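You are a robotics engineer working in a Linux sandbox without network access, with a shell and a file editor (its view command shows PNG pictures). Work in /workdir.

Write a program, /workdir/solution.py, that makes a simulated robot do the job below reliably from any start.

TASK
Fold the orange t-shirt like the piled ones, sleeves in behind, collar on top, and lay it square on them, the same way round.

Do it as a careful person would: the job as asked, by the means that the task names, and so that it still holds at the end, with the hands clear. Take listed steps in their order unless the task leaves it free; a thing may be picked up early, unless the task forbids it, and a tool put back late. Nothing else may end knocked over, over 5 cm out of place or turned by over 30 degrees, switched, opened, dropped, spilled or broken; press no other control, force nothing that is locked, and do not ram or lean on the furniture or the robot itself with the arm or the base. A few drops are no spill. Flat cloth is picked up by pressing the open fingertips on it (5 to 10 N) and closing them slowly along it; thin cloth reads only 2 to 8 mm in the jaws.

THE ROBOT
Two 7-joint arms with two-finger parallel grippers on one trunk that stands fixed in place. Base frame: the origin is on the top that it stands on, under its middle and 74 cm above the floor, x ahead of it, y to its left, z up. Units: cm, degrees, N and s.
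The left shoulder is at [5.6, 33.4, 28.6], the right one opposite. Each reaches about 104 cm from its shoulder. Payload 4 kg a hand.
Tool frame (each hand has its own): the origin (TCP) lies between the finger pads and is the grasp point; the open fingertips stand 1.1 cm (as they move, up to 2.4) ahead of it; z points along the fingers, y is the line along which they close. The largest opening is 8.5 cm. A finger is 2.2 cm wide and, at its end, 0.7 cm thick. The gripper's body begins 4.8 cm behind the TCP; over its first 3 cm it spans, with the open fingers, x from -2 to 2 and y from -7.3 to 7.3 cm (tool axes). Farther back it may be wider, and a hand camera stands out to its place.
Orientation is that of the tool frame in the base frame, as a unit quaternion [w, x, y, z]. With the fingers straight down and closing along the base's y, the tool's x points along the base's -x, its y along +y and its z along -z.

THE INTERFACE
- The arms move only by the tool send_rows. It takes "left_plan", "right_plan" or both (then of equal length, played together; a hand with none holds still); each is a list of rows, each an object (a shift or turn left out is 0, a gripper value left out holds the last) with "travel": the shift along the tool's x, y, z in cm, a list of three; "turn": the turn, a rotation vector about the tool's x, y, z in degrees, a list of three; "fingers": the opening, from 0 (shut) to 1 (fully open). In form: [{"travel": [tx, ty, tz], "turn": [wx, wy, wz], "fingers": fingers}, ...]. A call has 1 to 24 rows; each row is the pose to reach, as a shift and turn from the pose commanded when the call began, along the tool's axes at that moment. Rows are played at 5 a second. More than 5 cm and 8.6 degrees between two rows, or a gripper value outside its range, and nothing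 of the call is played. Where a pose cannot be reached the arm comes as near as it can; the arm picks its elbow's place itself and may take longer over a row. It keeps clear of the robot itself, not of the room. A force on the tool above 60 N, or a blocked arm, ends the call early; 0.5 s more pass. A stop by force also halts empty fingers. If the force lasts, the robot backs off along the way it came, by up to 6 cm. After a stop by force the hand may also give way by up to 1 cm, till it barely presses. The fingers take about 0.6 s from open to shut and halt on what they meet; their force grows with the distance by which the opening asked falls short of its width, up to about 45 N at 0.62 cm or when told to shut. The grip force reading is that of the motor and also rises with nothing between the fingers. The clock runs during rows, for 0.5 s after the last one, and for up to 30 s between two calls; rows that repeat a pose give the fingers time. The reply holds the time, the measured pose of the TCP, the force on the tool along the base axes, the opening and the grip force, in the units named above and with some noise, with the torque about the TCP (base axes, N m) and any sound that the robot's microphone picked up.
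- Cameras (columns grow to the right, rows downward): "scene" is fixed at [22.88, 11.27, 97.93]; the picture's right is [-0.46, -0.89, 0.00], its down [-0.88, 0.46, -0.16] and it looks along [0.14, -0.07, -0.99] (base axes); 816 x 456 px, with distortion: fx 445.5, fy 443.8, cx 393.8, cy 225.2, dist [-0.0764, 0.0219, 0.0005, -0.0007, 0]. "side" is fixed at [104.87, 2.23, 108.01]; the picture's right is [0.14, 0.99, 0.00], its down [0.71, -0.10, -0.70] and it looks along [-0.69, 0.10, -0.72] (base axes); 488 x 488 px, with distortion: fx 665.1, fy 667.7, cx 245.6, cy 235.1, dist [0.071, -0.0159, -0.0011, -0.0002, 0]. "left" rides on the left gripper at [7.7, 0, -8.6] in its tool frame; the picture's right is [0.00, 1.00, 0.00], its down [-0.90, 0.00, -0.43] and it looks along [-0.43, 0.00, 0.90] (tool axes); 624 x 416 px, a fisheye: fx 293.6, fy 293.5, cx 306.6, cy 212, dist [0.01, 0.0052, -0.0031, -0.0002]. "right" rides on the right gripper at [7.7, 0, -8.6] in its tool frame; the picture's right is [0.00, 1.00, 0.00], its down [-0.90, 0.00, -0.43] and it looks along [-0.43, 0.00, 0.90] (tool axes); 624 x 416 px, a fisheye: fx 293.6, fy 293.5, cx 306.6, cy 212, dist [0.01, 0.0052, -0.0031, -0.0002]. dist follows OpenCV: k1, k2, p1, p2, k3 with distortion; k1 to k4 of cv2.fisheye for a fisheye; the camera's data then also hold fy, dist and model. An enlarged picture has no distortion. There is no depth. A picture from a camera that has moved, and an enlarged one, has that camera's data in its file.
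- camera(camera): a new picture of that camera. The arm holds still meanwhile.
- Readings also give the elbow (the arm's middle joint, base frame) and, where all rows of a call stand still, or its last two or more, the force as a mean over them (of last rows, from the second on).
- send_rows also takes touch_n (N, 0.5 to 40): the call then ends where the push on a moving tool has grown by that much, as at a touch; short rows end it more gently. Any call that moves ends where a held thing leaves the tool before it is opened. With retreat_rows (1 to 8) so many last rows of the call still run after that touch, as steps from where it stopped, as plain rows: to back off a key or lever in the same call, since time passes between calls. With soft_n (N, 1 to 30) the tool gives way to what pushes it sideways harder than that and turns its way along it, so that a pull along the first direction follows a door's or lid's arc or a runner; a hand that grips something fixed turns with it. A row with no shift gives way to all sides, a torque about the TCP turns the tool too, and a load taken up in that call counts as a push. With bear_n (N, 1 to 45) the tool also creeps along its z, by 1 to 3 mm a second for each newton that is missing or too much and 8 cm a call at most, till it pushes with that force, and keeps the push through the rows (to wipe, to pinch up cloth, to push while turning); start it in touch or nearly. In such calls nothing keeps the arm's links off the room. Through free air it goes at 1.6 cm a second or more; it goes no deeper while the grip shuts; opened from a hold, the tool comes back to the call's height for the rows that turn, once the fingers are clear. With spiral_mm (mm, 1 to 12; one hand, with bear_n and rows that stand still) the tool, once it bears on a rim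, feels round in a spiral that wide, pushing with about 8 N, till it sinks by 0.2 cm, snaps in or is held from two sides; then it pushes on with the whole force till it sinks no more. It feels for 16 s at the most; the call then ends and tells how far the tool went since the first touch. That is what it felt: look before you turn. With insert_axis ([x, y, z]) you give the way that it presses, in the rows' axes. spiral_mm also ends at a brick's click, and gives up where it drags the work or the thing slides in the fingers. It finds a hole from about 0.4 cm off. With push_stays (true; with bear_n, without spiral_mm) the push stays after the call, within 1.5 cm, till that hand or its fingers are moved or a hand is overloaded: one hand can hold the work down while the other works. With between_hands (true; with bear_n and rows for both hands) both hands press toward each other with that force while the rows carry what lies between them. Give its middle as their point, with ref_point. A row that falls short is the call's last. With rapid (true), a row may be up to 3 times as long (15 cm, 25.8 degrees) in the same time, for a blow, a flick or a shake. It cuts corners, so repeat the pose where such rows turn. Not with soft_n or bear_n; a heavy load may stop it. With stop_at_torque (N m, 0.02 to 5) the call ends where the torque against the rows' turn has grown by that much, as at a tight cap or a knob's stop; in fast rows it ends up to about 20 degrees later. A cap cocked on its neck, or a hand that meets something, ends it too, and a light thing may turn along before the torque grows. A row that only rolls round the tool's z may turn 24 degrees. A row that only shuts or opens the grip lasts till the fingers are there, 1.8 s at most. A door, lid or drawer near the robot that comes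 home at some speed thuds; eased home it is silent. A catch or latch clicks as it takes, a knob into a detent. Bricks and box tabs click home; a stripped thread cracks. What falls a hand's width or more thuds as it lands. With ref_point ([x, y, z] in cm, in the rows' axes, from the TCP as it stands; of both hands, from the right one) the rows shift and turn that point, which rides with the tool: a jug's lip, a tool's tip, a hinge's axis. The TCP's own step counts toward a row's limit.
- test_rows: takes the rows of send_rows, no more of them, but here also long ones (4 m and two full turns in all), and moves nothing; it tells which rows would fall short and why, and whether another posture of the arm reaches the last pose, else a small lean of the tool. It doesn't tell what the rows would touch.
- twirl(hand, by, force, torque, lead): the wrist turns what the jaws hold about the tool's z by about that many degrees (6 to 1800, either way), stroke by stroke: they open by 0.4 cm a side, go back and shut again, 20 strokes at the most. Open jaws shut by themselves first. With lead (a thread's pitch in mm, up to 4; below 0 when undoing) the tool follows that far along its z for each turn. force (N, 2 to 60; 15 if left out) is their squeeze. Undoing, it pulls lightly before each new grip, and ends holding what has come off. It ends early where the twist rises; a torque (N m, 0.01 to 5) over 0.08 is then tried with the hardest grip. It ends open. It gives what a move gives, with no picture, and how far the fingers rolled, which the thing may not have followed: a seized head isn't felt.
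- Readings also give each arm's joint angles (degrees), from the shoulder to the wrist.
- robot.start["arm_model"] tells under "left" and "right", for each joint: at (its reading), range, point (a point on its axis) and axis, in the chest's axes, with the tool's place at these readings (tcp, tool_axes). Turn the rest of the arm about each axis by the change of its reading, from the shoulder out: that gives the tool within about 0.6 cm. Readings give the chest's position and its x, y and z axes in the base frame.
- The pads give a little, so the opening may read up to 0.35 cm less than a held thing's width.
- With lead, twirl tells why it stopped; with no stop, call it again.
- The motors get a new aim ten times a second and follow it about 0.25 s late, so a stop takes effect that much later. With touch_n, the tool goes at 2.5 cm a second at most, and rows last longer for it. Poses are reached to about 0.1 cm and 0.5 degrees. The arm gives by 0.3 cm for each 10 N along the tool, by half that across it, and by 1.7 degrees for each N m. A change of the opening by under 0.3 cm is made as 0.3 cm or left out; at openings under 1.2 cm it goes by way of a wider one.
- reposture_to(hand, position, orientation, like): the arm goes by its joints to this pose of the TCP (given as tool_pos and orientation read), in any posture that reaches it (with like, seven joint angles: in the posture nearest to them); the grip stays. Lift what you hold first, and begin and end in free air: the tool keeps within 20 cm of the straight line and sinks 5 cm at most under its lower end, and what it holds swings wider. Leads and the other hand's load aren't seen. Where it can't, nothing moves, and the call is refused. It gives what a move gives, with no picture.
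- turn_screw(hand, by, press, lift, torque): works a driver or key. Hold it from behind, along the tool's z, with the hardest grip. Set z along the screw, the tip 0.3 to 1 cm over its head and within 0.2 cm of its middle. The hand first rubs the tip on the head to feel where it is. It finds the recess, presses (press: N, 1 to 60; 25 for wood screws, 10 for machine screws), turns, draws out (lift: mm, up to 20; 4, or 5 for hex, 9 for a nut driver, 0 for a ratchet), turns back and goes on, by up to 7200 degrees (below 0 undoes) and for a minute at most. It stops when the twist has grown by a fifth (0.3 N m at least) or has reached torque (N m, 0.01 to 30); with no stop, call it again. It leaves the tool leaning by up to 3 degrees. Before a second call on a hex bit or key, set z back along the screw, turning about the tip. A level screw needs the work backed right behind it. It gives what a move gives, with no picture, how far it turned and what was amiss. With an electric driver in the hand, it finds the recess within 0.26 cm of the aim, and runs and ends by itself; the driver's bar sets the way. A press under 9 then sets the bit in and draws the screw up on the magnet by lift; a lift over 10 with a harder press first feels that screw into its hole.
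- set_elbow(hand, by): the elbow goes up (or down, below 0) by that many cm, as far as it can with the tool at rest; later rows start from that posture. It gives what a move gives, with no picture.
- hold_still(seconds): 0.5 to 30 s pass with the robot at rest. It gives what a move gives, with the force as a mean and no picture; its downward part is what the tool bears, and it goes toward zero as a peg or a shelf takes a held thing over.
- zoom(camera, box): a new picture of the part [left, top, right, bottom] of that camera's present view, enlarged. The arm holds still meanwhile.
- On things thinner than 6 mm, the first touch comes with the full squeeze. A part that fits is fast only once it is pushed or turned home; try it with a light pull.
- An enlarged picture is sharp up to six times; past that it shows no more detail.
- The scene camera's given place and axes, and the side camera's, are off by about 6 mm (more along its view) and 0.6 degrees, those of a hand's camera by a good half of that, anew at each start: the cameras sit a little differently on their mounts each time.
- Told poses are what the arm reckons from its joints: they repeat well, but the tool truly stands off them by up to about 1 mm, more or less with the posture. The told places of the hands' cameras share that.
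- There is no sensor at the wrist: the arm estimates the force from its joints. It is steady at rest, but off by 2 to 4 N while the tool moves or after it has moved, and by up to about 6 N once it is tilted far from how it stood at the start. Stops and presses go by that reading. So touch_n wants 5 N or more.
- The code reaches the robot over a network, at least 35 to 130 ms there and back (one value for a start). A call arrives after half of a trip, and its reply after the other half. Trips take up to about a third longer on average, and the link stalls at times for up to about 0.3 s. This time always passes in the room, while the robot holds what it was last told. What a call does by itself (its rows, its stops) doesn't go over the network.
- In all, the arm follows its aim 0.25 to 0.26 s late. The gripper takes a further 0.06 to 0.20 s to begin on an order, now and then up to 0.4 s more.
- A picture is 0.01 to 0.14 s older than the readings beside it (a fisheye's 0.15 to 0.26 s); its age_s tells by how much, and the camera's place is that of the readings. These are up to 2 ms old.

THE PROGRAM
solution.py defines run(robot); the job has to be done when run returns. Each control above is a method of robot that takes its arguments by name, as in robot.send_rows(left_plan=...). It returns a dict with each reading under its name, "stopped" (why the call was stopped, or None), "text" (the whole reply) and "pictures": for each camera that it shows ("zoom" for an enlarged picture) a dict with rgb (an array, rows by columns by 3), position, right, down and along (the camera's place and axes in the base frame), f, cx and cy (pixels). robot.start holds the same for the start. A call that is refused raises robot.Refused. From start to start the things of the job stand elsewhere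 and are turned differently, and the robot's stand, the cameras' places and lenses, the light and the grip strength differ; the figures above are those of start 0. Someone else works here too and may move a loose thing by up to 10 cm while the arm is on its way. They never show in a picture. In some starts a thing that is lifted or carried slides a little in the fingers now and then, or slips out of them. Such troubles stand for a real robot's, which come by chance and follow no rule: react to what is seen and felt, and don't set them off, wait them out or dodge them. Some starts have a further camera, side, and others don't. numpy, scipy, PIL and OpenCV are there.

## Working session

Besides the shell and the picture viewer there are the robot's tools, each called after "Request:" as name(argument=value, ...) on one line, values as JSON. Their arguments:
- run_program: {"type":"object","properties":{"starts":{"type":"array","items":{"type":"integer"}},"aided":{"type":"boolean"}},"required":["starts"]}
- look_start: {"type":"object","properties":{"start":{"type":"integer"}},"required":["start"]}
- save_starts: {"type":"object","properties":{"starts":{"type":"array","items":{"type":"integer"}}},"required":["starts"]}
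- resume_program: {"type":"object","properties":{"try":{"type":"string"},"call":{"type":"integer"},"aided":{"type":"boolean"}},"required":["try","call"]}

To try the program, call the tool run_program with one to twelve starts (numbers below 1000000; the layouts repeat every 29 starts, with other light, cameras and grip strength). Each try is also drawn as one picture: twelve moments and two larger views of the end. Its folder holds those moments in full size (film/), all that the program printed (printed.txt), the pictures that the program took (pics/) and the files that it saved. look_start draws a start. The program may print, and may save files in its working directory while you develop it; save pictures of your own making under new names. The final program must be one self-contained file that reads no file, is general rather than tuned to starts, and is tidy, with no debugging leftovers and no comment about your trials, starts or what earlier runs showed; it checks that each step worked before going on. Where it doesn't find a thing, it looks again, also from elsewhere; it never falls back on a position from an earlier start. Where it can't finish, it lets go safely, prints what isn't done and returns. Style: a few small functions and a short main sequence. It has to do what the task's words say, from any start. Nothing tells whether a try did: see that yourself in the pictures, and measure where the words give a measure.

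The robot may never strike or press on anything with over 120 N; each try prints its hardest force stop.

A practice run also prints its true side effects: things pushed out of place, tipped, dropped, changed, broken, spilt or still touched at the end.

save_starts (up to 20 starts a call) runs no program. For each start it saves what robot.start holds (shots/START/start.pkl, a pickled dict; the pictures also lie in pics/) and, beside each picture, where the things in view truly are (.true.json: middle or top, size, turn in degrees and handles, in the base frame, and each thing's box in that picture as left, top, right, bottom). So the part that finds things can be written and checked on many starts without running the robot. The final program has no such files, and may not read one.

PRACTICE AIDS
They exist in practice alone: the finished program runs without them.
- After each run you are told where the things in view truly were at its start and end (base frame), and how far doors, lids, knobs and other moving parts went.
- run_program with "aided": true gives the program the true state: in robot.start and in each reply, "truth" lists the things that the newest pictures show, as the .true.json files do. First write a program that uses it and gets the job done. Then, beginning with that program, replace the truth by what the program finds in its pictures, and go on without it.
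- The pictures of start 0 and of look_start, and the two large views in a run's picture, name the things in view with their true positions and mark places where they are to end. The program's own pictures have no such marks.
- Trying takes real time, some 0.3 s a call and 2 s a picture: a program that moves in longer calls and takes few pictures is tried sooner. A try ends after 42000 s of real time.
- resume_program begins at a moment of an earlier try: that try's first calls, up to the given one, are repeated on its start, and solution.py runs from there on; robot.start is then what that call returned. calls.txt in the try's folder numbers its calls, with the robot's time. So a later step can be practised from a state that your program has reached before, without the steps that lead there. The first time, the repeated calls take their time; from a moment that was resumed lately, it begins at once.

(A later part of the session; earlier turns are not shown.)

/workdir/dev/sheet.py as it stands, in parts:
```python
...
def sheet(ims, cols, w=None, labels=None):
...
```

View /workdir/tmp/a.png

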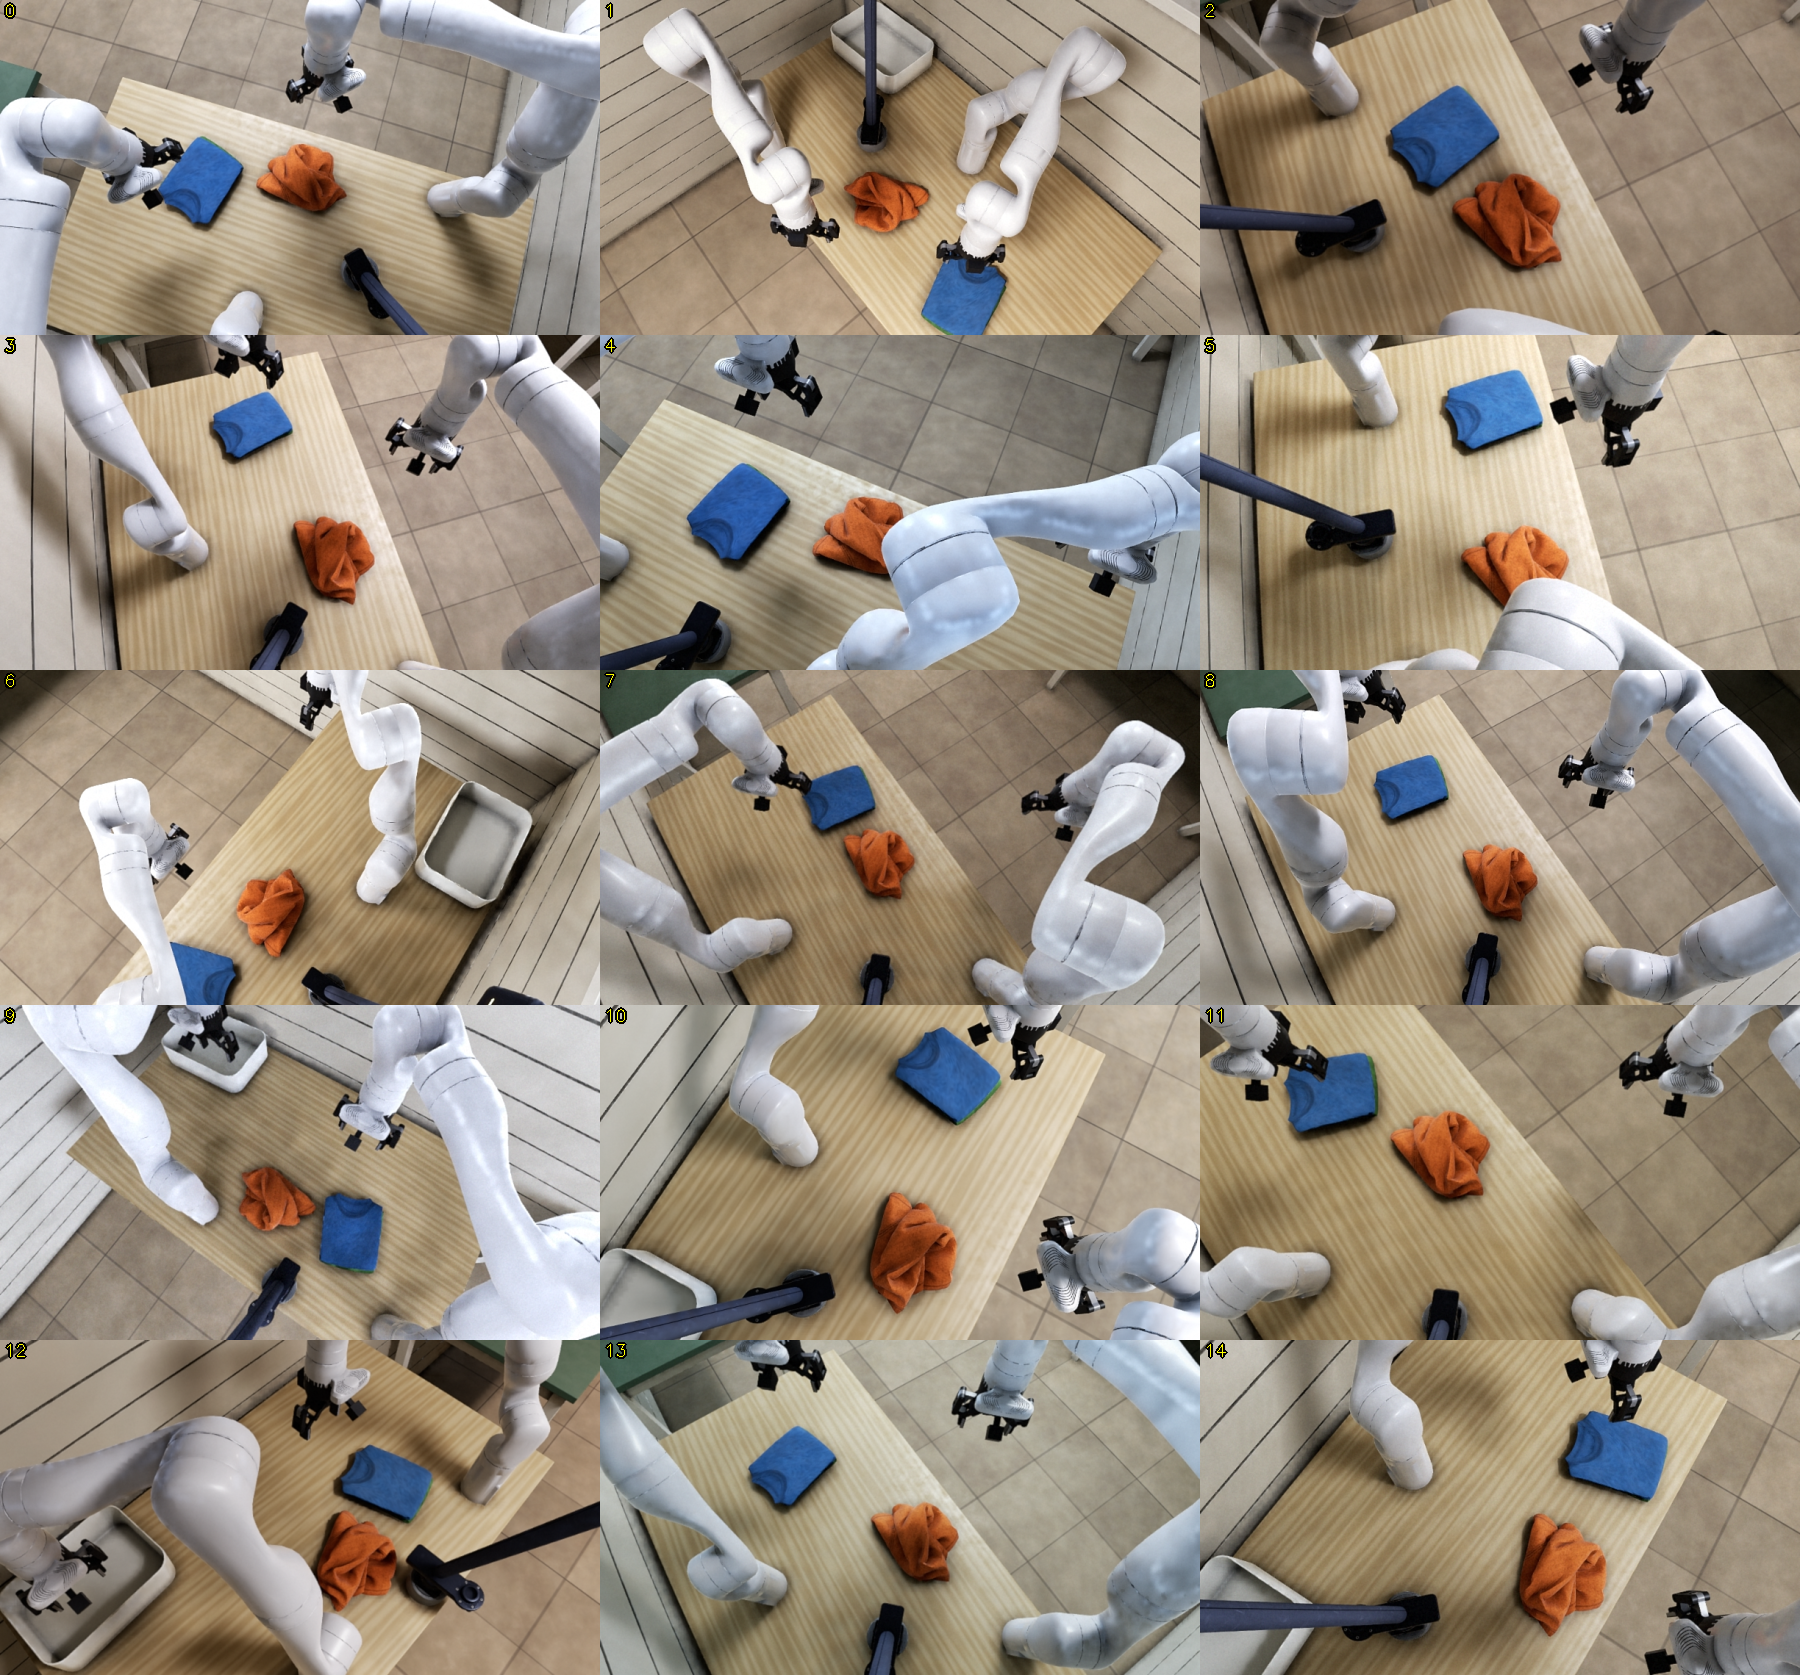

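View /workdir/tmp/b.png

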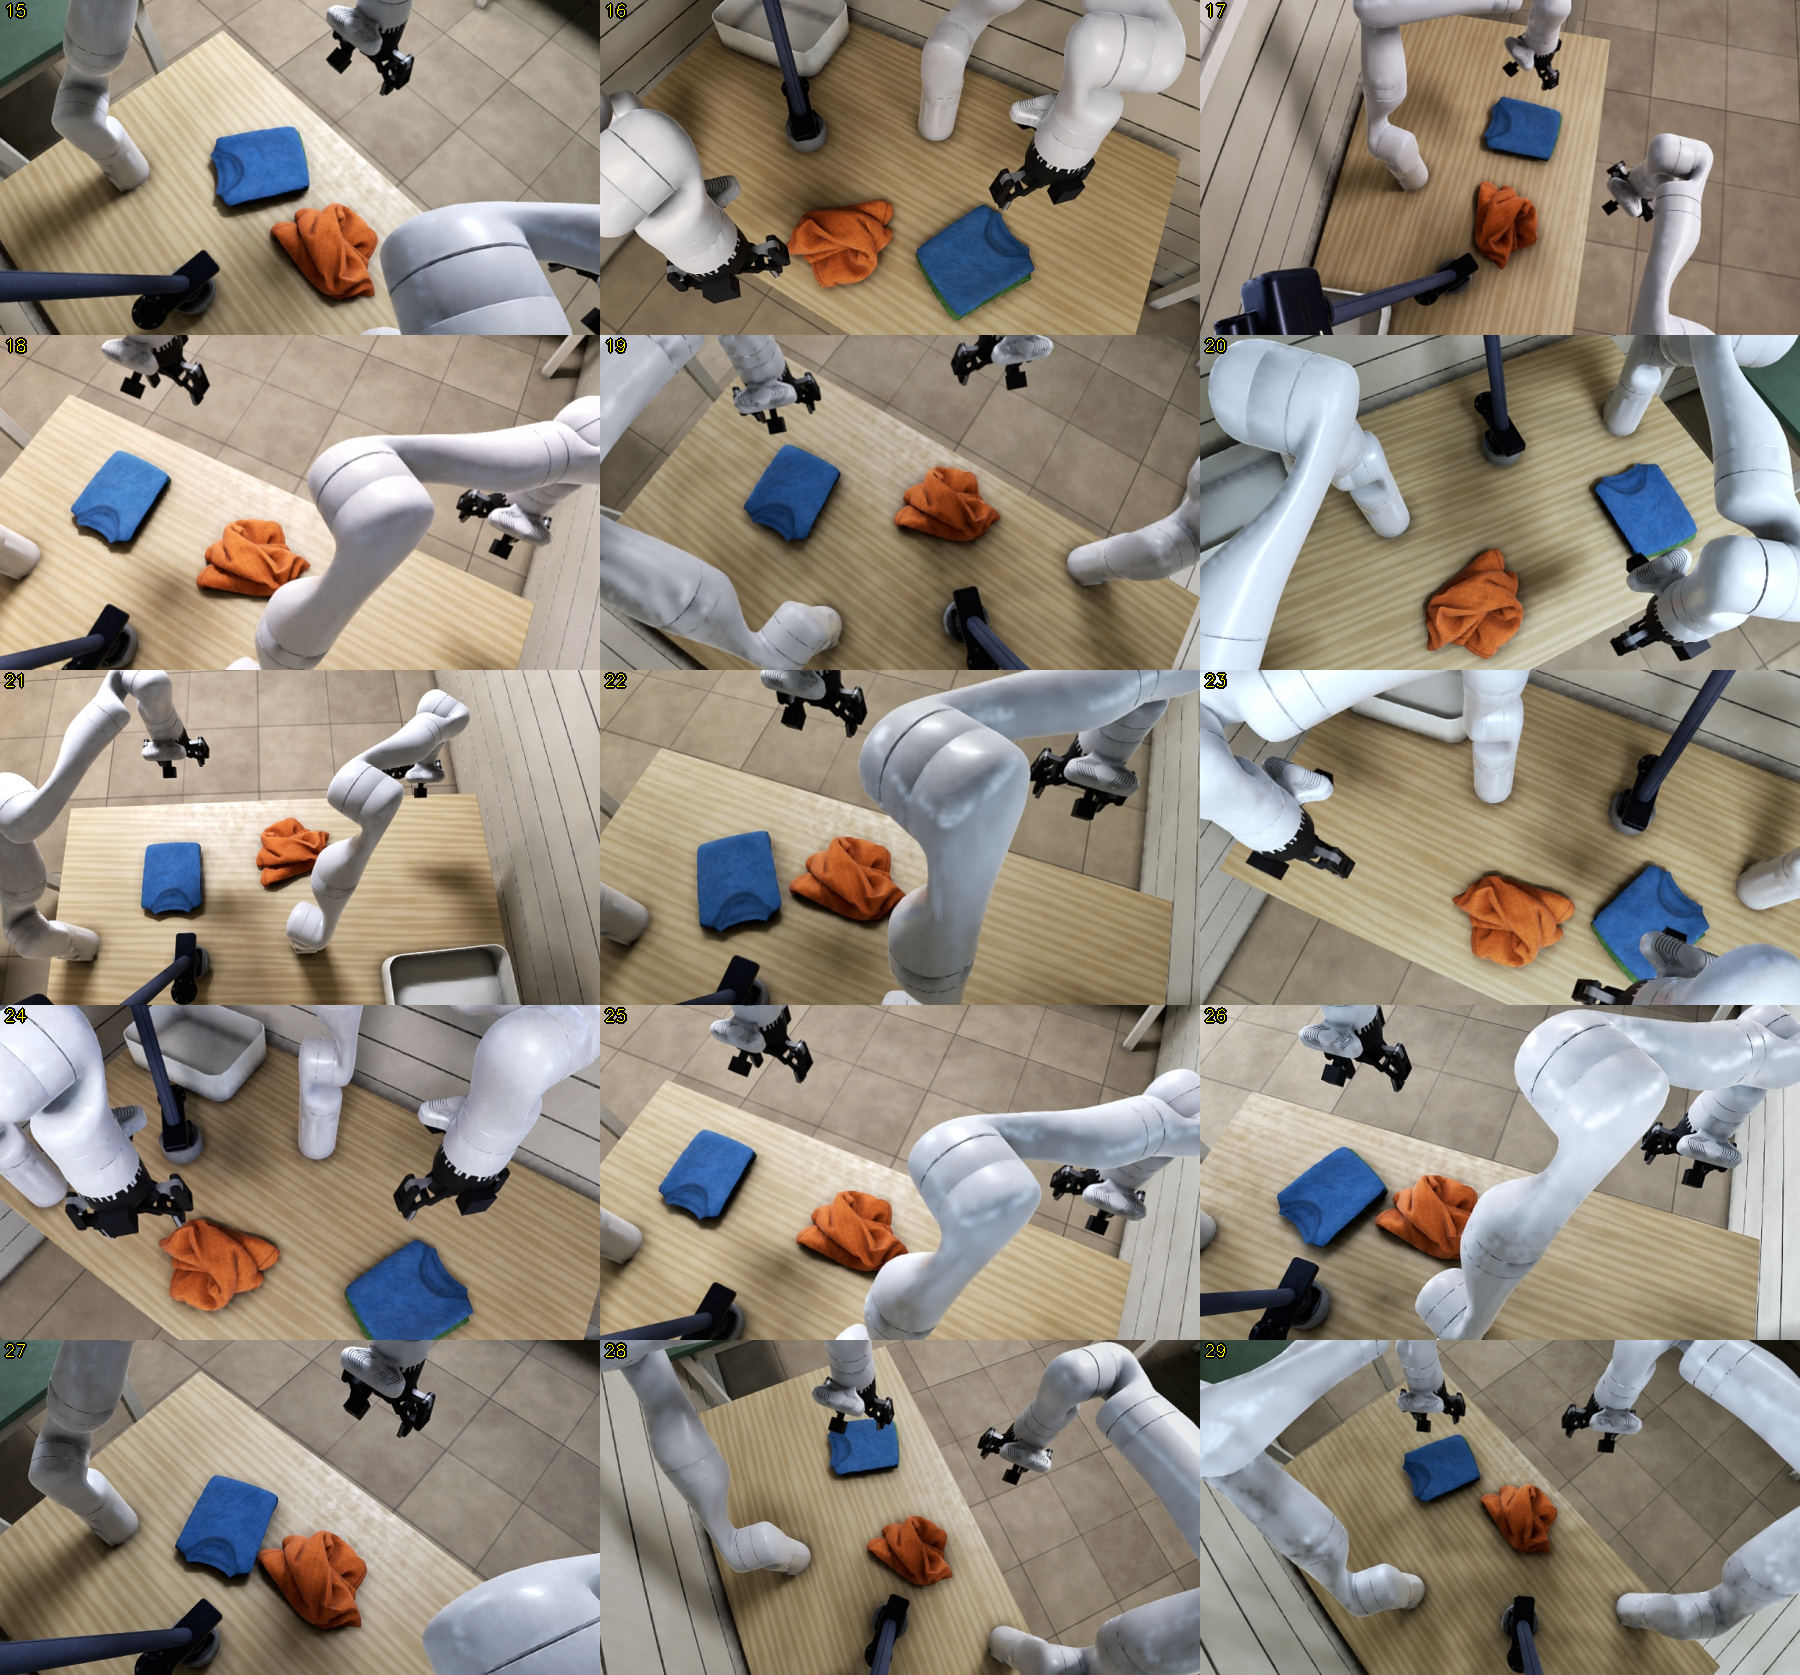

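```bash
cd /workdir; cat > dev/cam.py <<'E'
import numpy as np, cv2, json, pickle
def project(pic, P):
    P=np.asarray(P,float); d=P-np.asarray(pic['position'])
    x=d@np.asarray(pic['right']); y=d@np.asarray(pic['down']); z=d@np.asarray(pic['along'])
    fy=pic.get('fy',pic['f']); k=pic.get('dist'); 
    if pic.get('model')=='fisheye':
        r=np.hypot(x,y)+1e-9; t=np.arctan2(r,z); t2=t*t
        td=t*(1+t2*(k[0]+t2*(k[1]+t2*(k[2]+t2*k[3]))))
        u,v=x/r*td,y/r*td; ok=t<1.15
    else:
        ok=z>1; z=np.maximum(z,1e-3); u,v=x/z,y/z; r2=u*u+v*v; ok&=r2<2.0
        if k is not None and len(k):
            s=1+r2*(k[0]+r2*(k[1]+r2*k[4]))
            u,v=u*s+2*k[2]*u*v+k[3]*(r2+2*u*u), v*s+k[2]*(r2+2*v*v)+2*k[3]*u*v
    px=np.stack([u*pic['f']+pic['cx'],v*fy+pic['cy']],-1)
    return np.where(ok[...,None],px,-1e4)
def top(pic,xr=(-50,100),yr=(-90,90),s=3,z=0):
    xs=np.arange(xr[1],xr[0],-1/s); ys=np.arange(yr[1],yr[0],-1/s)
    X,Y=np.meshgrid(xs,ys,indexing='ij'); P=np.stack([X,Y,np.full_like(X,z)],-1)
    px=project(pic,P).astype(np.float32)
    return cv2.remap(pic['rgb'],px[...,0],px[...,1],cv2.INTER_CUBIC)
def load(path):
    p=json.load(open(path[:-4]+'.json')); p['rgb']=cv2.imread(path)[...,::-1].copy(); return p
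def start(i): return pickle.load(open(f'/workdir/shots/{i}/start.pkl','rb'))
E
python3 - <<'E'
import sys; sys.path.insert(0,'dev')
from cam import *; from sheet import sheet
for name,rng in (('a',range(0,15)),('b',range(15,29))):
    ims=[]
    for i in rng:
        s=start(i); S=2.6
        a=top(s['pictures']['scene'],s=S); b=top(s['pictures']['side'],s=S)
        m=a.sum(2)==0; a[m]=b[m]
        for h in('left','right'):
            b=top(s['pictures'][h],s=S); m=a.sum(2)==0; a[m]=b[m]
        a=a[...,::-1].copy()
        for x in range(-40,101,20): cv2.line(a,(0,int((100-x)*S)),(999,int((100-x)*S)),(0,0,0) if x else (0,0,255),1)
        for y in range(-80,81,20): cv2.line(a,(int((90-y)*S),0),(int((90-y)*S),999),(0,0,0) if y else (0,0,255),1)
        ims.append(a)
    cv2.imwrite(f'tmp/{name}.png',sheet(ims,4,None,list(rng)))
E
```

```text
(no output)
```

View /workdir/tmp/a.png

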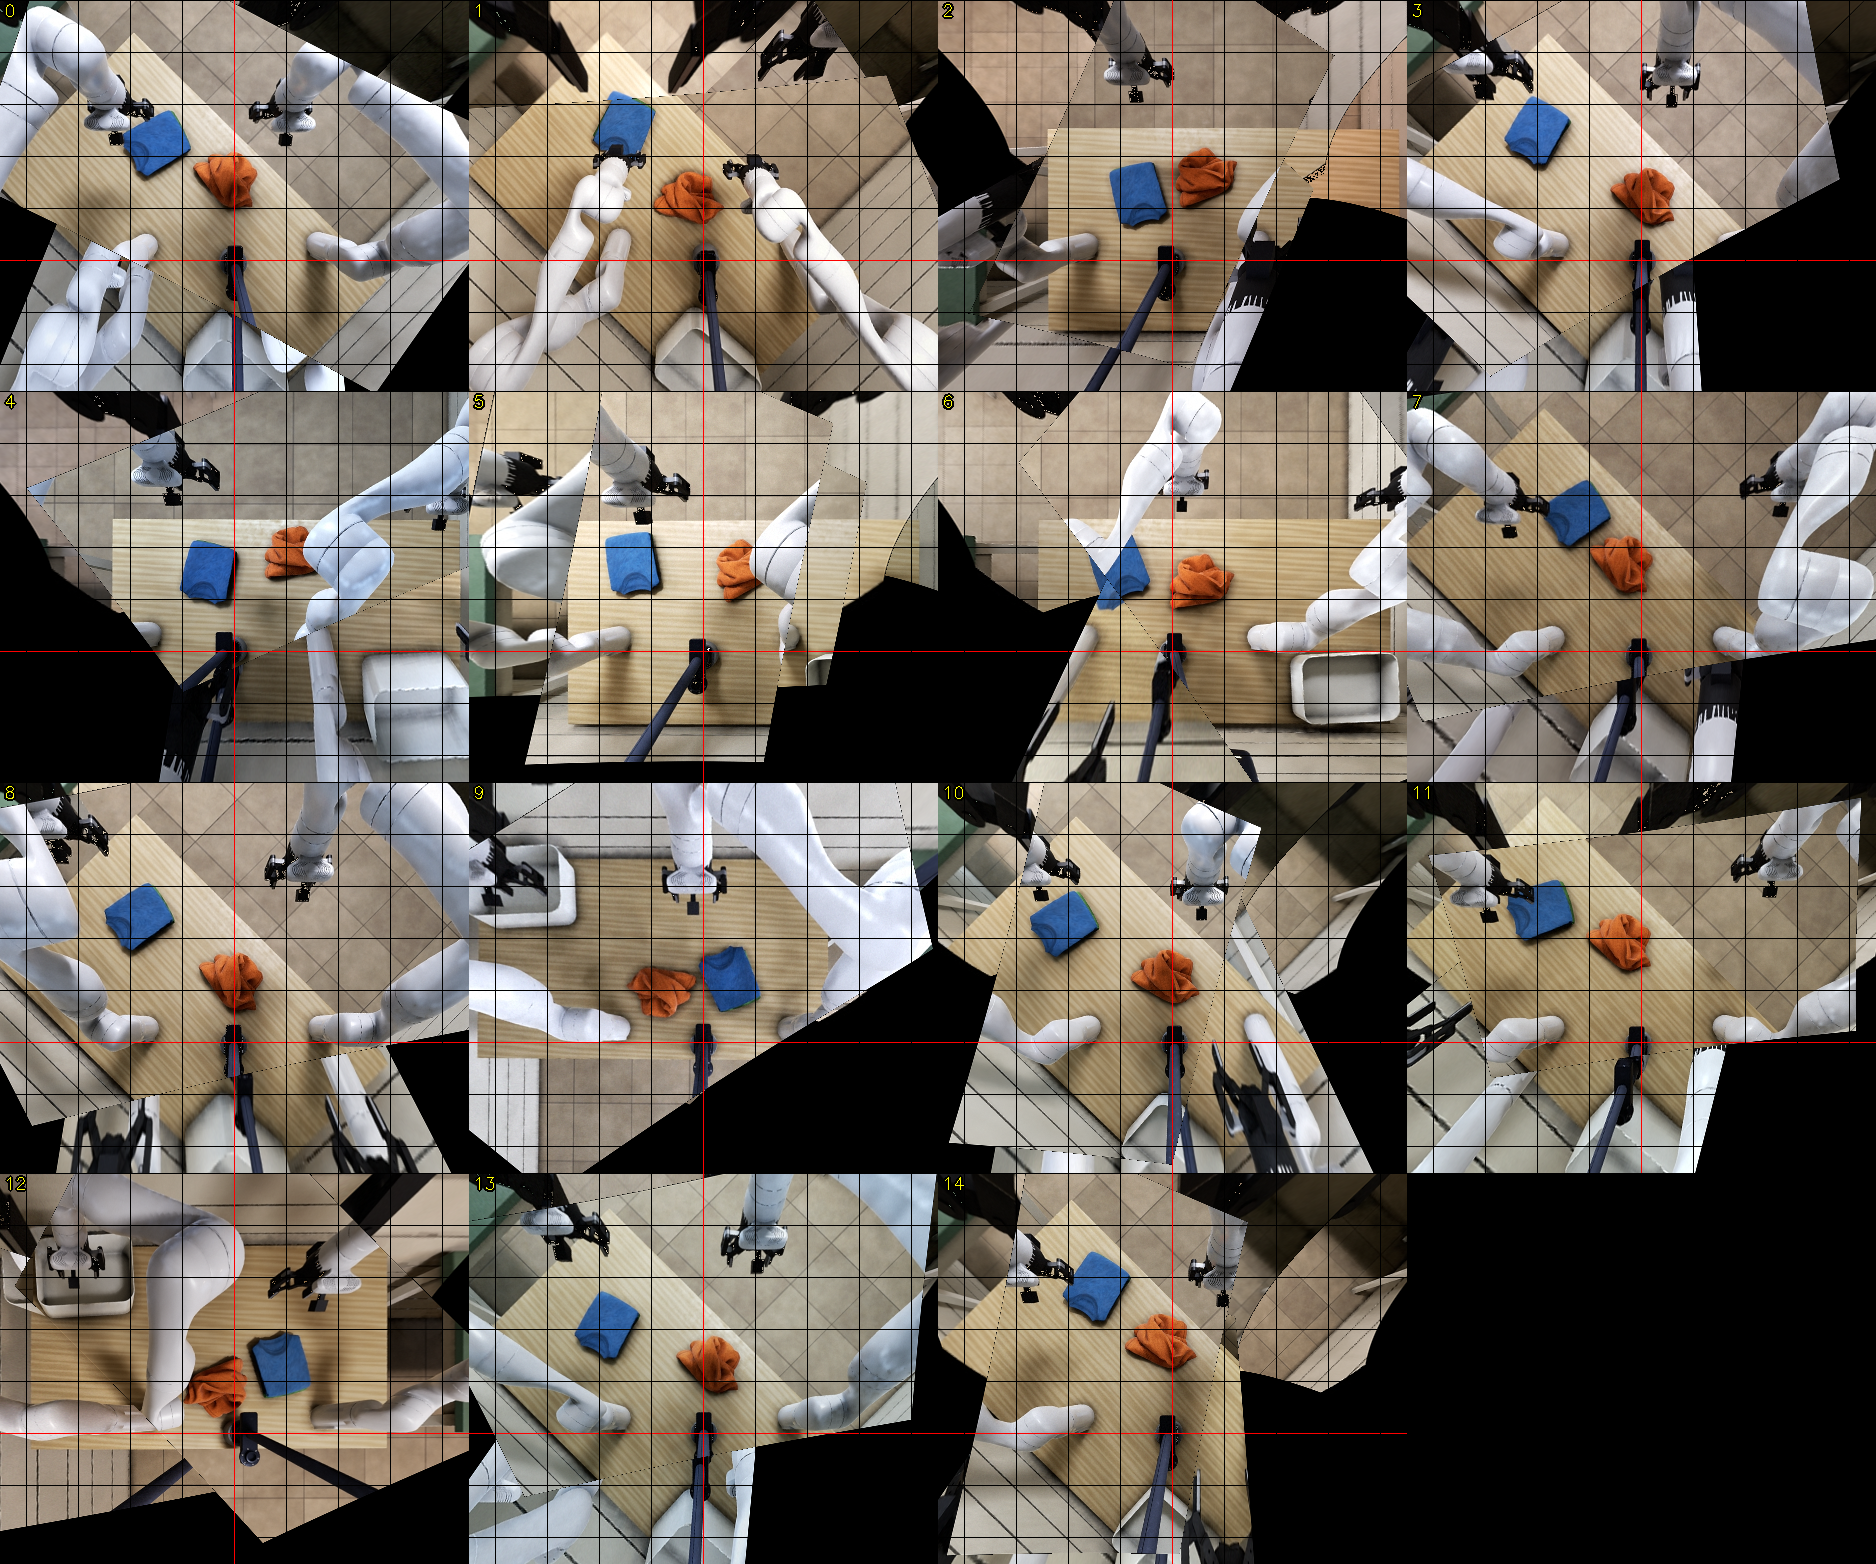

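View /workdir/tmp/b.png

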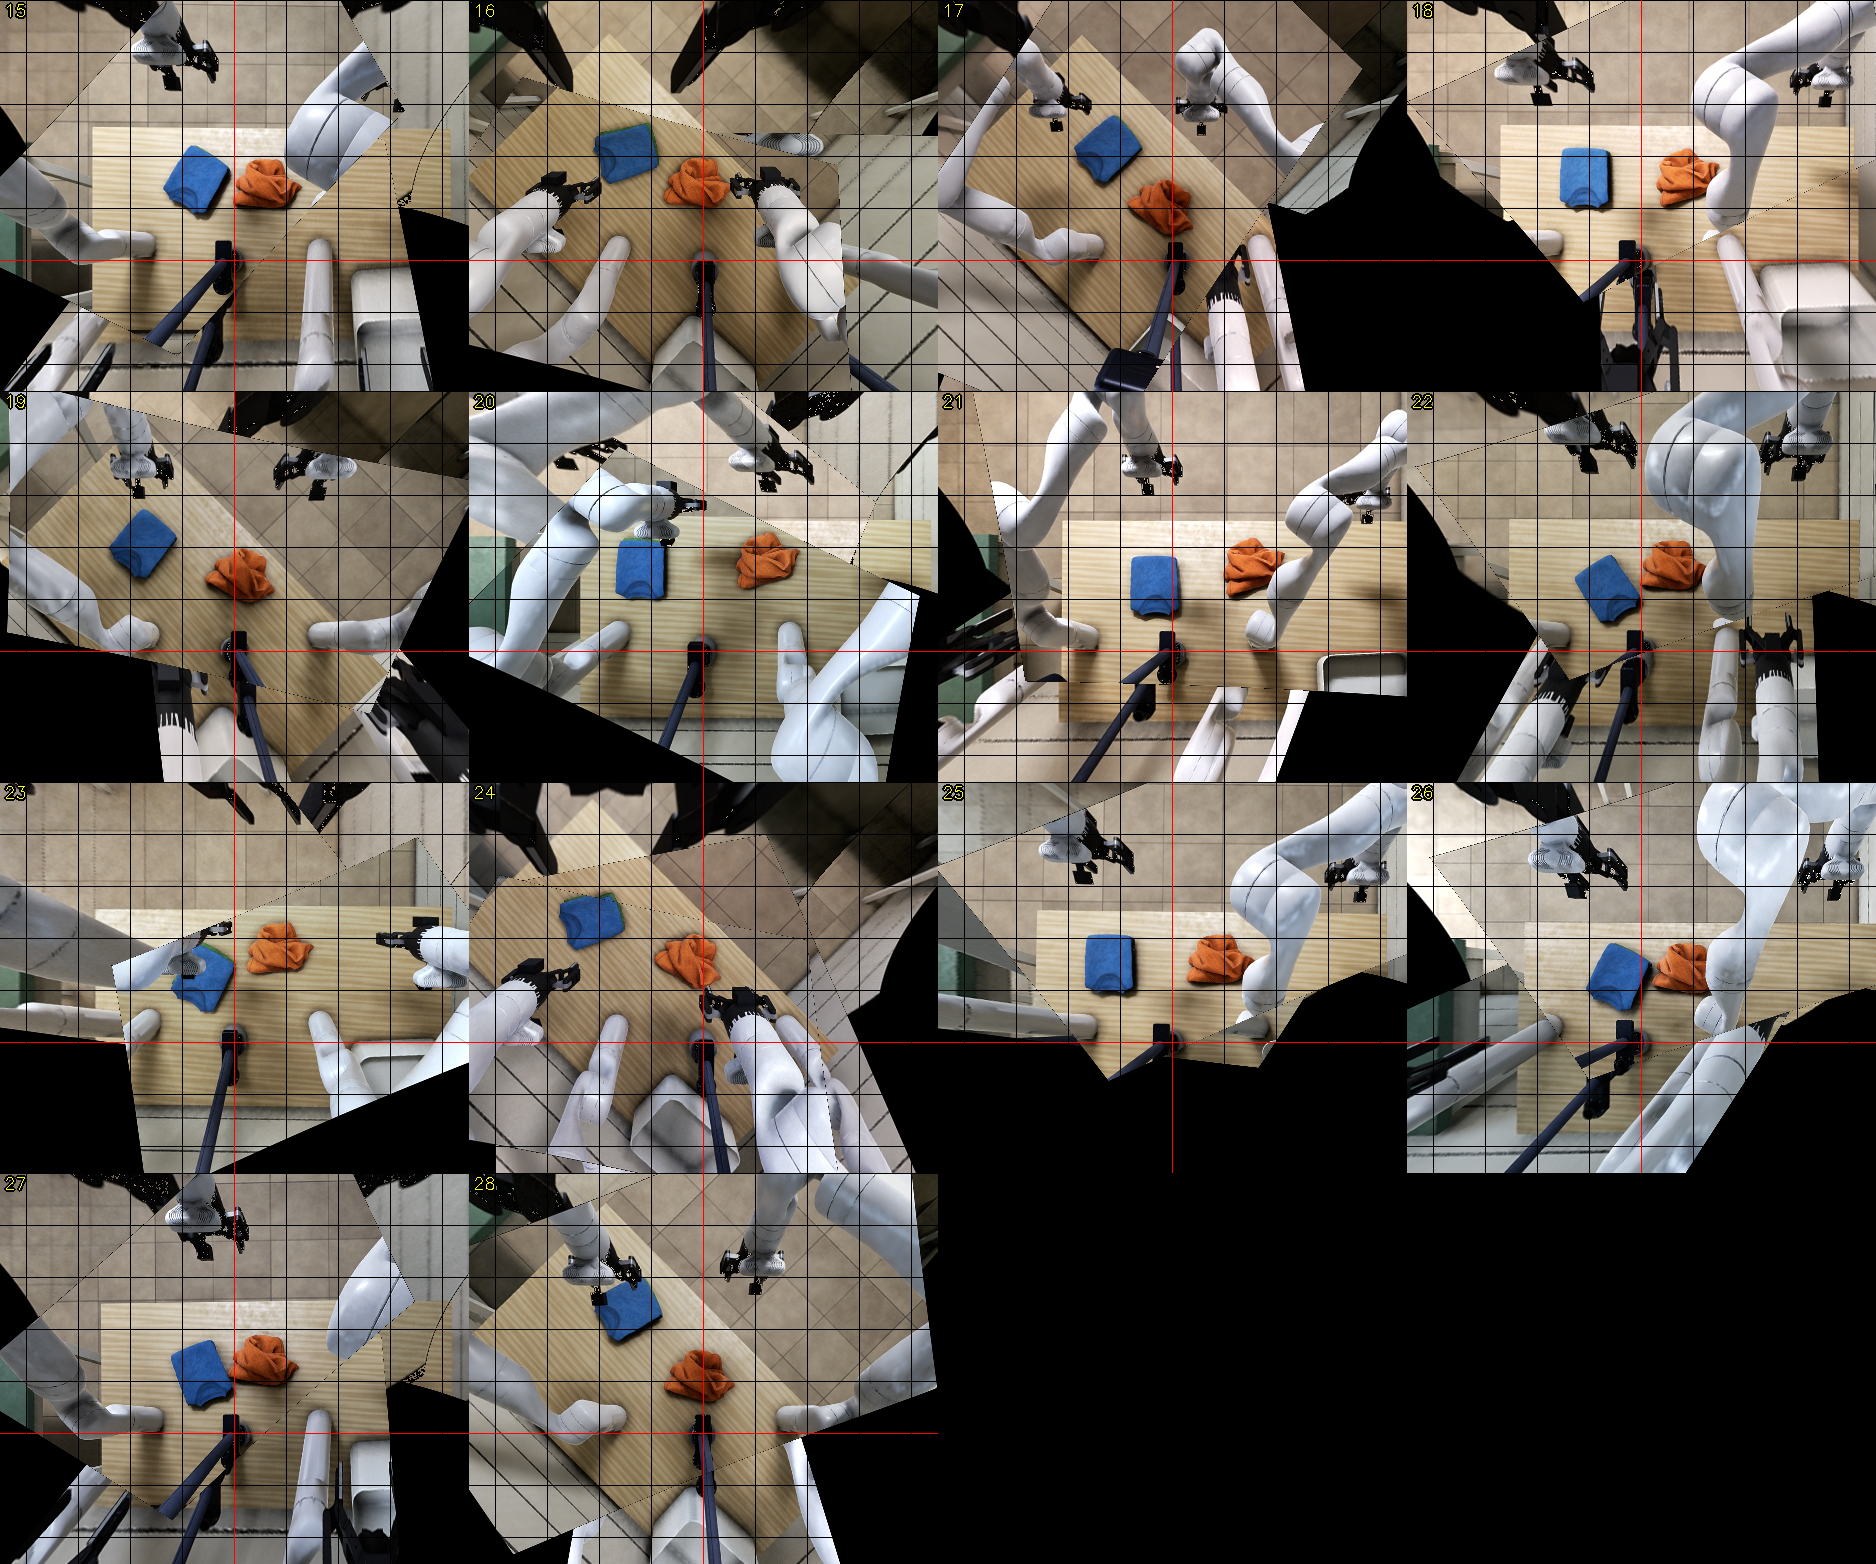

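Request:
look_start(start=9)

```text
time_s: 0.0
left_tool_pos: [41.34, 46.91, 29.98]
left_orientation: [0.0, 0.0, 1.0, 0.0]
left_force: [0.0, 0.0, 0.0]
left_torque: [0.0, 0.0, 0.0]
left_grip_width: 8.52
left_finger_force: 0.0
left_joint angles: [4.0, 11.2, 31.4, 96.7, -6.0, 73.7, -151.5]
left_elbow: [14.51, 33.0, 69.8]
right_tool_pos: [37.57, 1.65, 33.91]
right_orientation: [0.0, 0.0, 1.0, 0.001]
right_force: [0.0, 0.0, 0.0]
right_torque: [0.0, 0.0, 0.0]
right_grip_width: 8.52
right_finger_force: 0.0
right_joint angles: [48.1, 21.7, 0.9, 73.5, -0.4, 84.8, 132.8]
right_elbow: [16.79, -21.8, 67.69]
chest position: [-0.0, -0.01, 28.58]
chest axes: [[1.0, -0.0002, 0.0], [0.0002, 1.0, 0.0], [0.0, 0.0, 1.0]]
pictures: runs/003_start9/pics/000_scene.png, runs/003_start9/pics/000_right.png, runs/003_start9/pics/000_left.png, runs/003_start9/pics/000_side.png
```

```bash
cd /workdir; cat > dev/base0.py <<'E'
import numpy as np, cv2, json, time
from scipy.spatial.transform import Rotation as Rot, Slerp
HANDS=('left','right')
def down(yaw=0.0, lean=0.0, toward=0.0):
    """fingers down; yaw=0 closes along base y. lean: tips lean toward heading 'toward'"""
    R=Rot.from_euler('z',yaw,degrees=True)*Rot.from_quat([0,1,0,0])
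    t=np.radians(toward); ax=np.array([np.sin(t),-np.cos(t),0])
    return Rot.from_rotvec(ax*np.radians(lean))*R
class Bot:
    def __init__(s,robot): s.r=robot; s.last=dict(robot.start); s.g={h:min(1,max(0,s.last[h+'_grip_width']/8.5)) for h in HANDS}
    def keep(s,r): s.last.update({k:v for k,v in r.items()}); return r
    def pos(s,h): return np.array(s.last[h+'_tool_pos'],float)
    def rot(s,h): q=s.last[h+'_orientation']; return Rot.from_quat([q[1],q[2],q[3],q[0]])
    def go(s,step=4.0,turn=8.0,**kw):
        ways={h:kw.pop(h) for h in HANDS if h in kw}
        ways={h:(w if isinstance(w,list) else [w]) for h,w in ways.items()}
        cur={h:(s.pos(h),s.rot(h),None) for h in ways}; path={h:[] for h in ways}
        for k in range(len(next(iter(ways.values())))):
            nxt={}
            for h in ways:
                w=tuple(ways[h][k])+(None,None)
                nxt[h]=(cur[h][0] if w[0] is None else np.array(w[0],float), cur[h][1] if w[1] is None else w[1], w[2])
            n=max(1,*[int(np.ceil(max(np.linalg.norm(nxt[h][0]-cur[h][0])/step,np.degrees((cur[h][1].inv()*nxt[h][1]).magnitude())/turn))) for h in ways])
            for h in ways:
                d=(cur[h][1].inv()*nxt[h][1]).as_rotvec()
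                for i in range(1,n+1):
                    path[h].append((cur[h][0]+(nxt[h][0]-cur[h][0])*i/n,cur[h][1]*Rot.from_rotvec(d*i/n),nxt[h][2]))
            cur=nxt
        N=len(next(iter(path.values())))
        for a in range(0,N,24):
            plans={}
            for h in ways:
                p0,R0=s.pos(h),s.rot(h); rows=[]
                for p,R,g in path[h][a:a+24]:
                    row={'travel':R0.inv().apply(p-p0).tolist(),'turn':(R0.inv()*R).as_rotvec(degrees=True).tolist()}
                    if g is not None: row['fingers']=float(g)
                    rows.append(row)
                plans[h+'_plan']=rows
            t=time.time(); r=s.keep(s.r.send_rows(**plans,**kw)); s.say('go',t)
            if r['stopped']: break
        return r
    def say(s,tag,t):
        r=s.last
        print(tag,'t',r['time_s'],'wall %.1f'%(time.time()-t),*[f"| {h[0]} {r[h+'_tool_pos']} F{r[h+'_force']} w{r[h+'_grip_width']} ff{r[h+'_finger_force']}" for h in HANDS],r['stopped'] or '')
    def rows(s,**kw):
        t=time.time(); r=s.keep(s.r.send_rows(**kw)); s.say('rows',t); return r
    def look(s,c):
        t=time.time(); r=s.keep(s.r.camera(camera=c)); print('cam',c,'wall %.1f'%(time.time()-t),r.get('truth') and r['truth'][0]); return r['pictures'][c]
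    def zoom(s,c,box):
        r=s.keep(s.r.zoom(camera=c,box=[int(b) for b in box])); return r['pictures']['zoom']
E
cat > dev/e1.py <<'E'
def run(robot):
    b=Bot(robot)
    print(robot.start.get('truth'))
    b.go(left=((36,50,30),down(0)),right=((45,-20,30),down(0)))
    p=b.look('scene')
    b.zoom('scene',(290,190,450,330))
    b.zoom('scene',(410,230,550,390))
    b.go(left=((22,16,15),down(0),0.6))
    b.look('left')
    r=b.go(left=((22,16,0),down(0)),touch_n=6)
    print(r['text']); print(r['pictures'].keys())
    b.rows(left_plan=[{'fingers':f} for f in (0.5,0.4,0.3,0.2,0.1,0,0)])
    b.go(left=[((22,16,30),None),((35,16,55),None)])
    b.look('scene'); b.look('side')
    b.go(right=((35,-25,30),down(90,60,90)))
    b.look('right')
E
cat dev/base0.py dev/e1.py > solution.py
```

```text
(no output)
```

Request:
run_program(starts=[9], aided=true)

```text
start 9: the program ran to its end; ended at 25 s after 13 calls; force stops 0; side effects: lemon tee is still touched; picture: runs/004_start9/film.png
truly, at the start (base frame, cm): orange t-shirt middle [20.5, 15.7, 2.6], its own corners (two of the hem, then the upper outer ends) [[21.9, 14.4, 0.1], [21.1, 21.0, 0.1], [20.5, 25.2, 0.5], [23.6, 6.4, 0.1]], the middle of its top edge [25.1, 26.3, 0.1], 24% lying open; folded blue t-shirt middle [25.1, -9.6, 3.1], turned -68.0 degrees; white laundry tub middle [57.0, 67.0, 5.0], turned -87.0 degrees; folded green t-shirt middle [25.3, -10.4, 1.0], turned -70.0 degrees
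truly, at the end (base frame, cm): orange t-shirt middle [31.8, 15.8, 36.6], its own corners (two of the hem, then the upper outer ends) [[29.6, 12.9, 22.2], [30.9, 15.9, 21.4], [32.0, 18.2, 26.0], [35.7, 9.7, 33.8]], the middle of its top edge [37.2, 20.5, 35.9], 14% lying open; folded blue t-shirt middle [25.1, -9.6, 3.1], turned -68.0 degrees; folded green t-shirt middle [25.3, -10.4, 1.0], turned -70.0 degrees
3, 0.4, -0.2] w8.52 ff0.1 stopped in row 4 (left hand): the force on the tool changed by as much as was asked; the commanded pose now lies on the row's line, as far along as the tool got
time_s: 12.3
left_tool_pos: [22.04, 15.96, 4.01]
left_orientation: [0.0, 0.0, 1.0, 0.0]
left_force: [-1.0, 0.0, 3.1]
left_torque: [0.19, -0.03, 0.14]
left_grip_width: 5.16
left_finger_force: 0.2
left_joint angles: [-88.1, -50.1, -103.8, 143.7, -72.7, 51.3, -139.5]
left_elbow: [3.6, 0.43, 55.11]
right_tool_pos: [44.96, -19.95, 29.97]
right_orientation: [0.0, 0.0, 1.0, 0.001]
right_force: [-0.3, 0.4, -0.2]
right_torque: [-0.21, 0.18, -0.15]
right_grip_width: 8.52
right_finger_force: 0.1
right_joint angles: [22.4, 14.7, 5.4, 90.7, -1.5, 74.6, 163.2]
right_elbow: [16.11, -29.4, 69.31]
left joints allow a turn about the tool's z of: [360.0, -40.0]
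chest position: [-0.0, -0.01, 28.58]
chest axes: [[1.0, 0.0, 0.0], [0.0, 1.0, 0.0], [0.0, 0.0, 1.0]]
stopped in row 4 (left hand): the force on the tool changed by as much as was asked; the commanded pose now lies on the row's line, as far along as the tool got
dict_keys([])
rows t 15.7 wall 183.8 | l [22.06, 16.0, 4.09] F[1.3, 0.2, 3.3] w0.33 ff40.8 | r [44.96, -19.95, 29.96] F[-0.2, 0.5, -0.2] w8.52 ff0.1 
go t 19.0 wall 94.2 | l [32.32, 15.92, 49.62] F[-0.7, 0.5, -1.5] w0.33 ff41.6 | r [44.96, -19.95, 29.97] F[-0.2, 0.4, -0.2] w8.52 ff0.0 
cam scene wall 4.8 {'name': 'orange t-shirt', 'centre': [31.6, 15.6, 36.6], 'corners': [[40.2, 21.9, 39.8], [32.0, 22.4, 31.4], [21.9, 13.4, 25.2], [34.8, 6.7, 35.5]], 'top_z': 48.8, 'own_corners': [[28.6, 12.4, 22.3], [30.2, 15.3, 21.4], [31.6, 17.9, 25.9], [35.5, 9.6, 33.8]], 'lies_open': 0.14, 'neck': [37.2, 20.5, 35.8]}
cam side wall 2.8 {'name': 'orange t-shirt', 'centre': [31.6, 15.6, 36.6], 'corners': [[40.2, 21.9, 39.8], [32.0, 22.4, 31.4], [21.5, 13.3, 25.3], [34.8, 6.7, 35.5]], 'top_z': 48.8, 'own_corners': [[28.9, 12.2, 22.3], [30.3, 15.1, 21.4], [31.6, 17.7, 25.9], [35.5, 9.5, 33.8]], 'lies_open': 0.14, 'neck': [37.3, 20.4, 35.8]}
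go t 24.8 wall 116.2 | l [32.29, 15.9, 49.63] F[-0.2, 1.0, -1.4] w0.33 ff40.8 | r [34.97, -25.13, 30.06] F[0.0, -0.6, 2.0] w8.52 ff0.1 
cam right wall 4.2 {'name': 'orange t-shirt', 'centre': [31.8, 15.8, 36.6], 'corners': [[40.0, 22.1, 39.9], [32.2, 22.5, 31.4], [22.4, 13.7, 25.0], [35.1, 6.7, 35.5]], 'top_z': 48.8, 'own_corners': [[29.6, 12.9, 22.2], [30.9, 15.9, 21.4], [32.0, 18.2, 26.0], [35.7, 9.7, 33.8]], 'lies_open': 0.14, 'neck': [37.2, 20.5, 35.9]}
```

```bash
cd /workdir/runs/004_start9; ls -R . | head -80; cat calls.txt; grep -v "^left_\|^right_\|^chest" printed.txt | cut -c1-260
```

```text
.:
calls.txt
film
film.png
pics
printed.txt
solution.py

./film:
00_0s.png
01_3s.png
02_3s.png
03_12s.png
04_12s.png
05_19s.png
06_19s.png
07_19s.png
08_19s.png
09_25s.png
10_25s.png
11_25s.png

./pics:
000_left.json
000_left.png
000_right.json
000_right.png
000_scene.json
000_scene.png
000_side.json
000_side.png
002_scene.json
002_scene.png
003_zoom.json
003_zoom.png
004_zoom.json
004_zoom.png
006_left.json
006_left.png
012_scene.json
012_scene.png
013_side.json
013_side.png
016_right.json
016_right.png
1 2.5 s send_rows
2 2.6 s camera
3 2.7 s zoom
4 2.8 s zoom
5 6.8 s send_rows
6 6.9 s camera
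7 12.3 s send_rows
8 15.7 s send_rows
9 19.0 s send_rows
10 19.1 s camera
11 19.2 s camera
12 24.8 s send_rows
13 24.9 s camera
[{'name': 'orange t-shirt', 'centre': [20.5, 15.7, 2.6], 'corners': [[28.0, 24.4, 0.8], [11.7, 23.5, 0.5], [11.2, 11.7, 2.3], [26.0, 3.4, 0.7]], 'top_z': 7.3, 'own_corners': [[21.9, 14.4, 0.1], [21.1, 21.0, 0.1], [20.5, 25.2, 0.5], [23.6, 6.4, 0.1]], 'lies_ope
go t 2.5 wall 7.7 | l [35.99, 49.95, 29.99] F[0.2, 2.0, -2.0] w8.52 ff0.1 | r [44.97, -19.96, 29.96] F[-0.2, 0.4, -0.2] w8.52 ff0.1 
cam scene wall 1.7 {'name': 'orange t-shirt', 'centre': [20.5, 15.7, 2.6], 'corners': [[28.0, 24.4, 0.8], [11.7, 23.5, 0.5], [11.2, 11.7, 2.3], [26.0, 3.4, 0.7]], 'top_z': 7.3, 'own_corners': [[21.9, 14.4, 0.1], [21.1, 21.0, 0.1], [20.5, 25.2, 0.5], [23.6, 6.4
go t 6.8 wall 8.0 | l [22.04, 16.04, 14.96] F[3.1, 1.2, -0.3] w5.12 ff0.0 | r [44.96, -19.96, 29.96] F[-0.3, 0.4, -0.2] w8.52 ff0.0 
cam left wall 1.7 {'name': 'orange t-shirt', 'centre': [20.5, 15.7, 2.6], 'corners': [[28.0, 24.4, 0.8], [11.7, 23.5, 0.5], [11.2, 11.7, 2.3], [26.0, 3.4, 0.7]], 'top_z': 7.3, 'own_corners': [[21.9, 14.4, 0.1], [21.1, 21.0, 0.1], [20.5, 25.2, 0.5], [23.6, 6.4,
go t 12.3 wall 143.1 | l [22.04, 15.96, 4.01] F[-1.0, 0.0, 3.1] w5.16 ff0.2 | r [44.96, -19.95, 29.97] F[-0.3, 0.4, -0.2] w8.52 ff0.1 stopped in row 4 (left hand): the force on the tool changed by as much as was asked; the commanded pose now lies on the row's 
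time_s: 12.3
left joints allow a turn about the tool's z of: [360.0, -40.0]
stopped in row 4 (left hand): the force on the tool changed by as much as was asked; the commanded pose now lies on the row's line, as far along as the tool got
dict_keys([])
rows t 15.7 wall 183.8 | l [22.06, 16.0, 4.09] F[1.3, 0.2, 3.3] w0.33 ff40.8 | r [44.96, -19.95, 29.96] F[-0.2, 0.5, -0.2] w8.52 ff0.1 
go t 19.0 wall 94.2 | l [32.32, 15.92, 49.62] F[-0.7, 0.5, -1.5] w0.33 ff41.6 | r [44.96, -19.95, 29.97] F[-0.2, 0.4, -0.2] w8.52 ff0.0 
cam scene wall 4.8 {'name': 'orange t-shirt', 'centre': [31.6, 15.6, 36.6], 'corners': [[40.2, 21.9, 39.8], [32.0, 22.4, 31.4], [21.9, 13.4, 25.2], [34.8, 6.7, 35.5]], 'top_z': 48.8, 'own_corners': [[28.6, 12.4, 22.3], [30.2, 15.3, 21.4], [31.6, 17.9, 25.9], [
cam side wall 2.8 {'name': 'orange t-shirt', 'centre': [31.6, 15.6, 36.6], 'corners': [[40.2, 21.9, 39.8], [32.0, 22.4, 31.4], [21.5, 13.3, 25.3], [34.8, 6.7, 35.5]], 'top_z': 48.8, 'own_corners': [[28.9, 12.2, 22.3], [30.3, 15.1, 21.4], [31.6, 17.7, 25.9], [3
go t 24.8 wall 116.2 | l [32.29, 15.9, 49.63] F[-0.2, 1.0, -1.4] w0.33 ff40.8 | r [34.97, -25.13, 30.06] F[0.0, -0.6, 2.0] w8.52 ff0.1 
cam right wall 4.2 {'name': 'orange t-shirt', 'centre': [31.8, 15.8, 36.6], 'corners': [[40.0, 22.1, 39.9], [32.2, 22.5, 31.4], [22.4, 13.7, 25.0], [35.1, 6.7, 35.5]], 'top_z': 48.8, 'own_corners': [[29.6, 12.9, 22.2], [30.9, 15.9, 21.4], [32.0, 18.2, 26.0], [
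```

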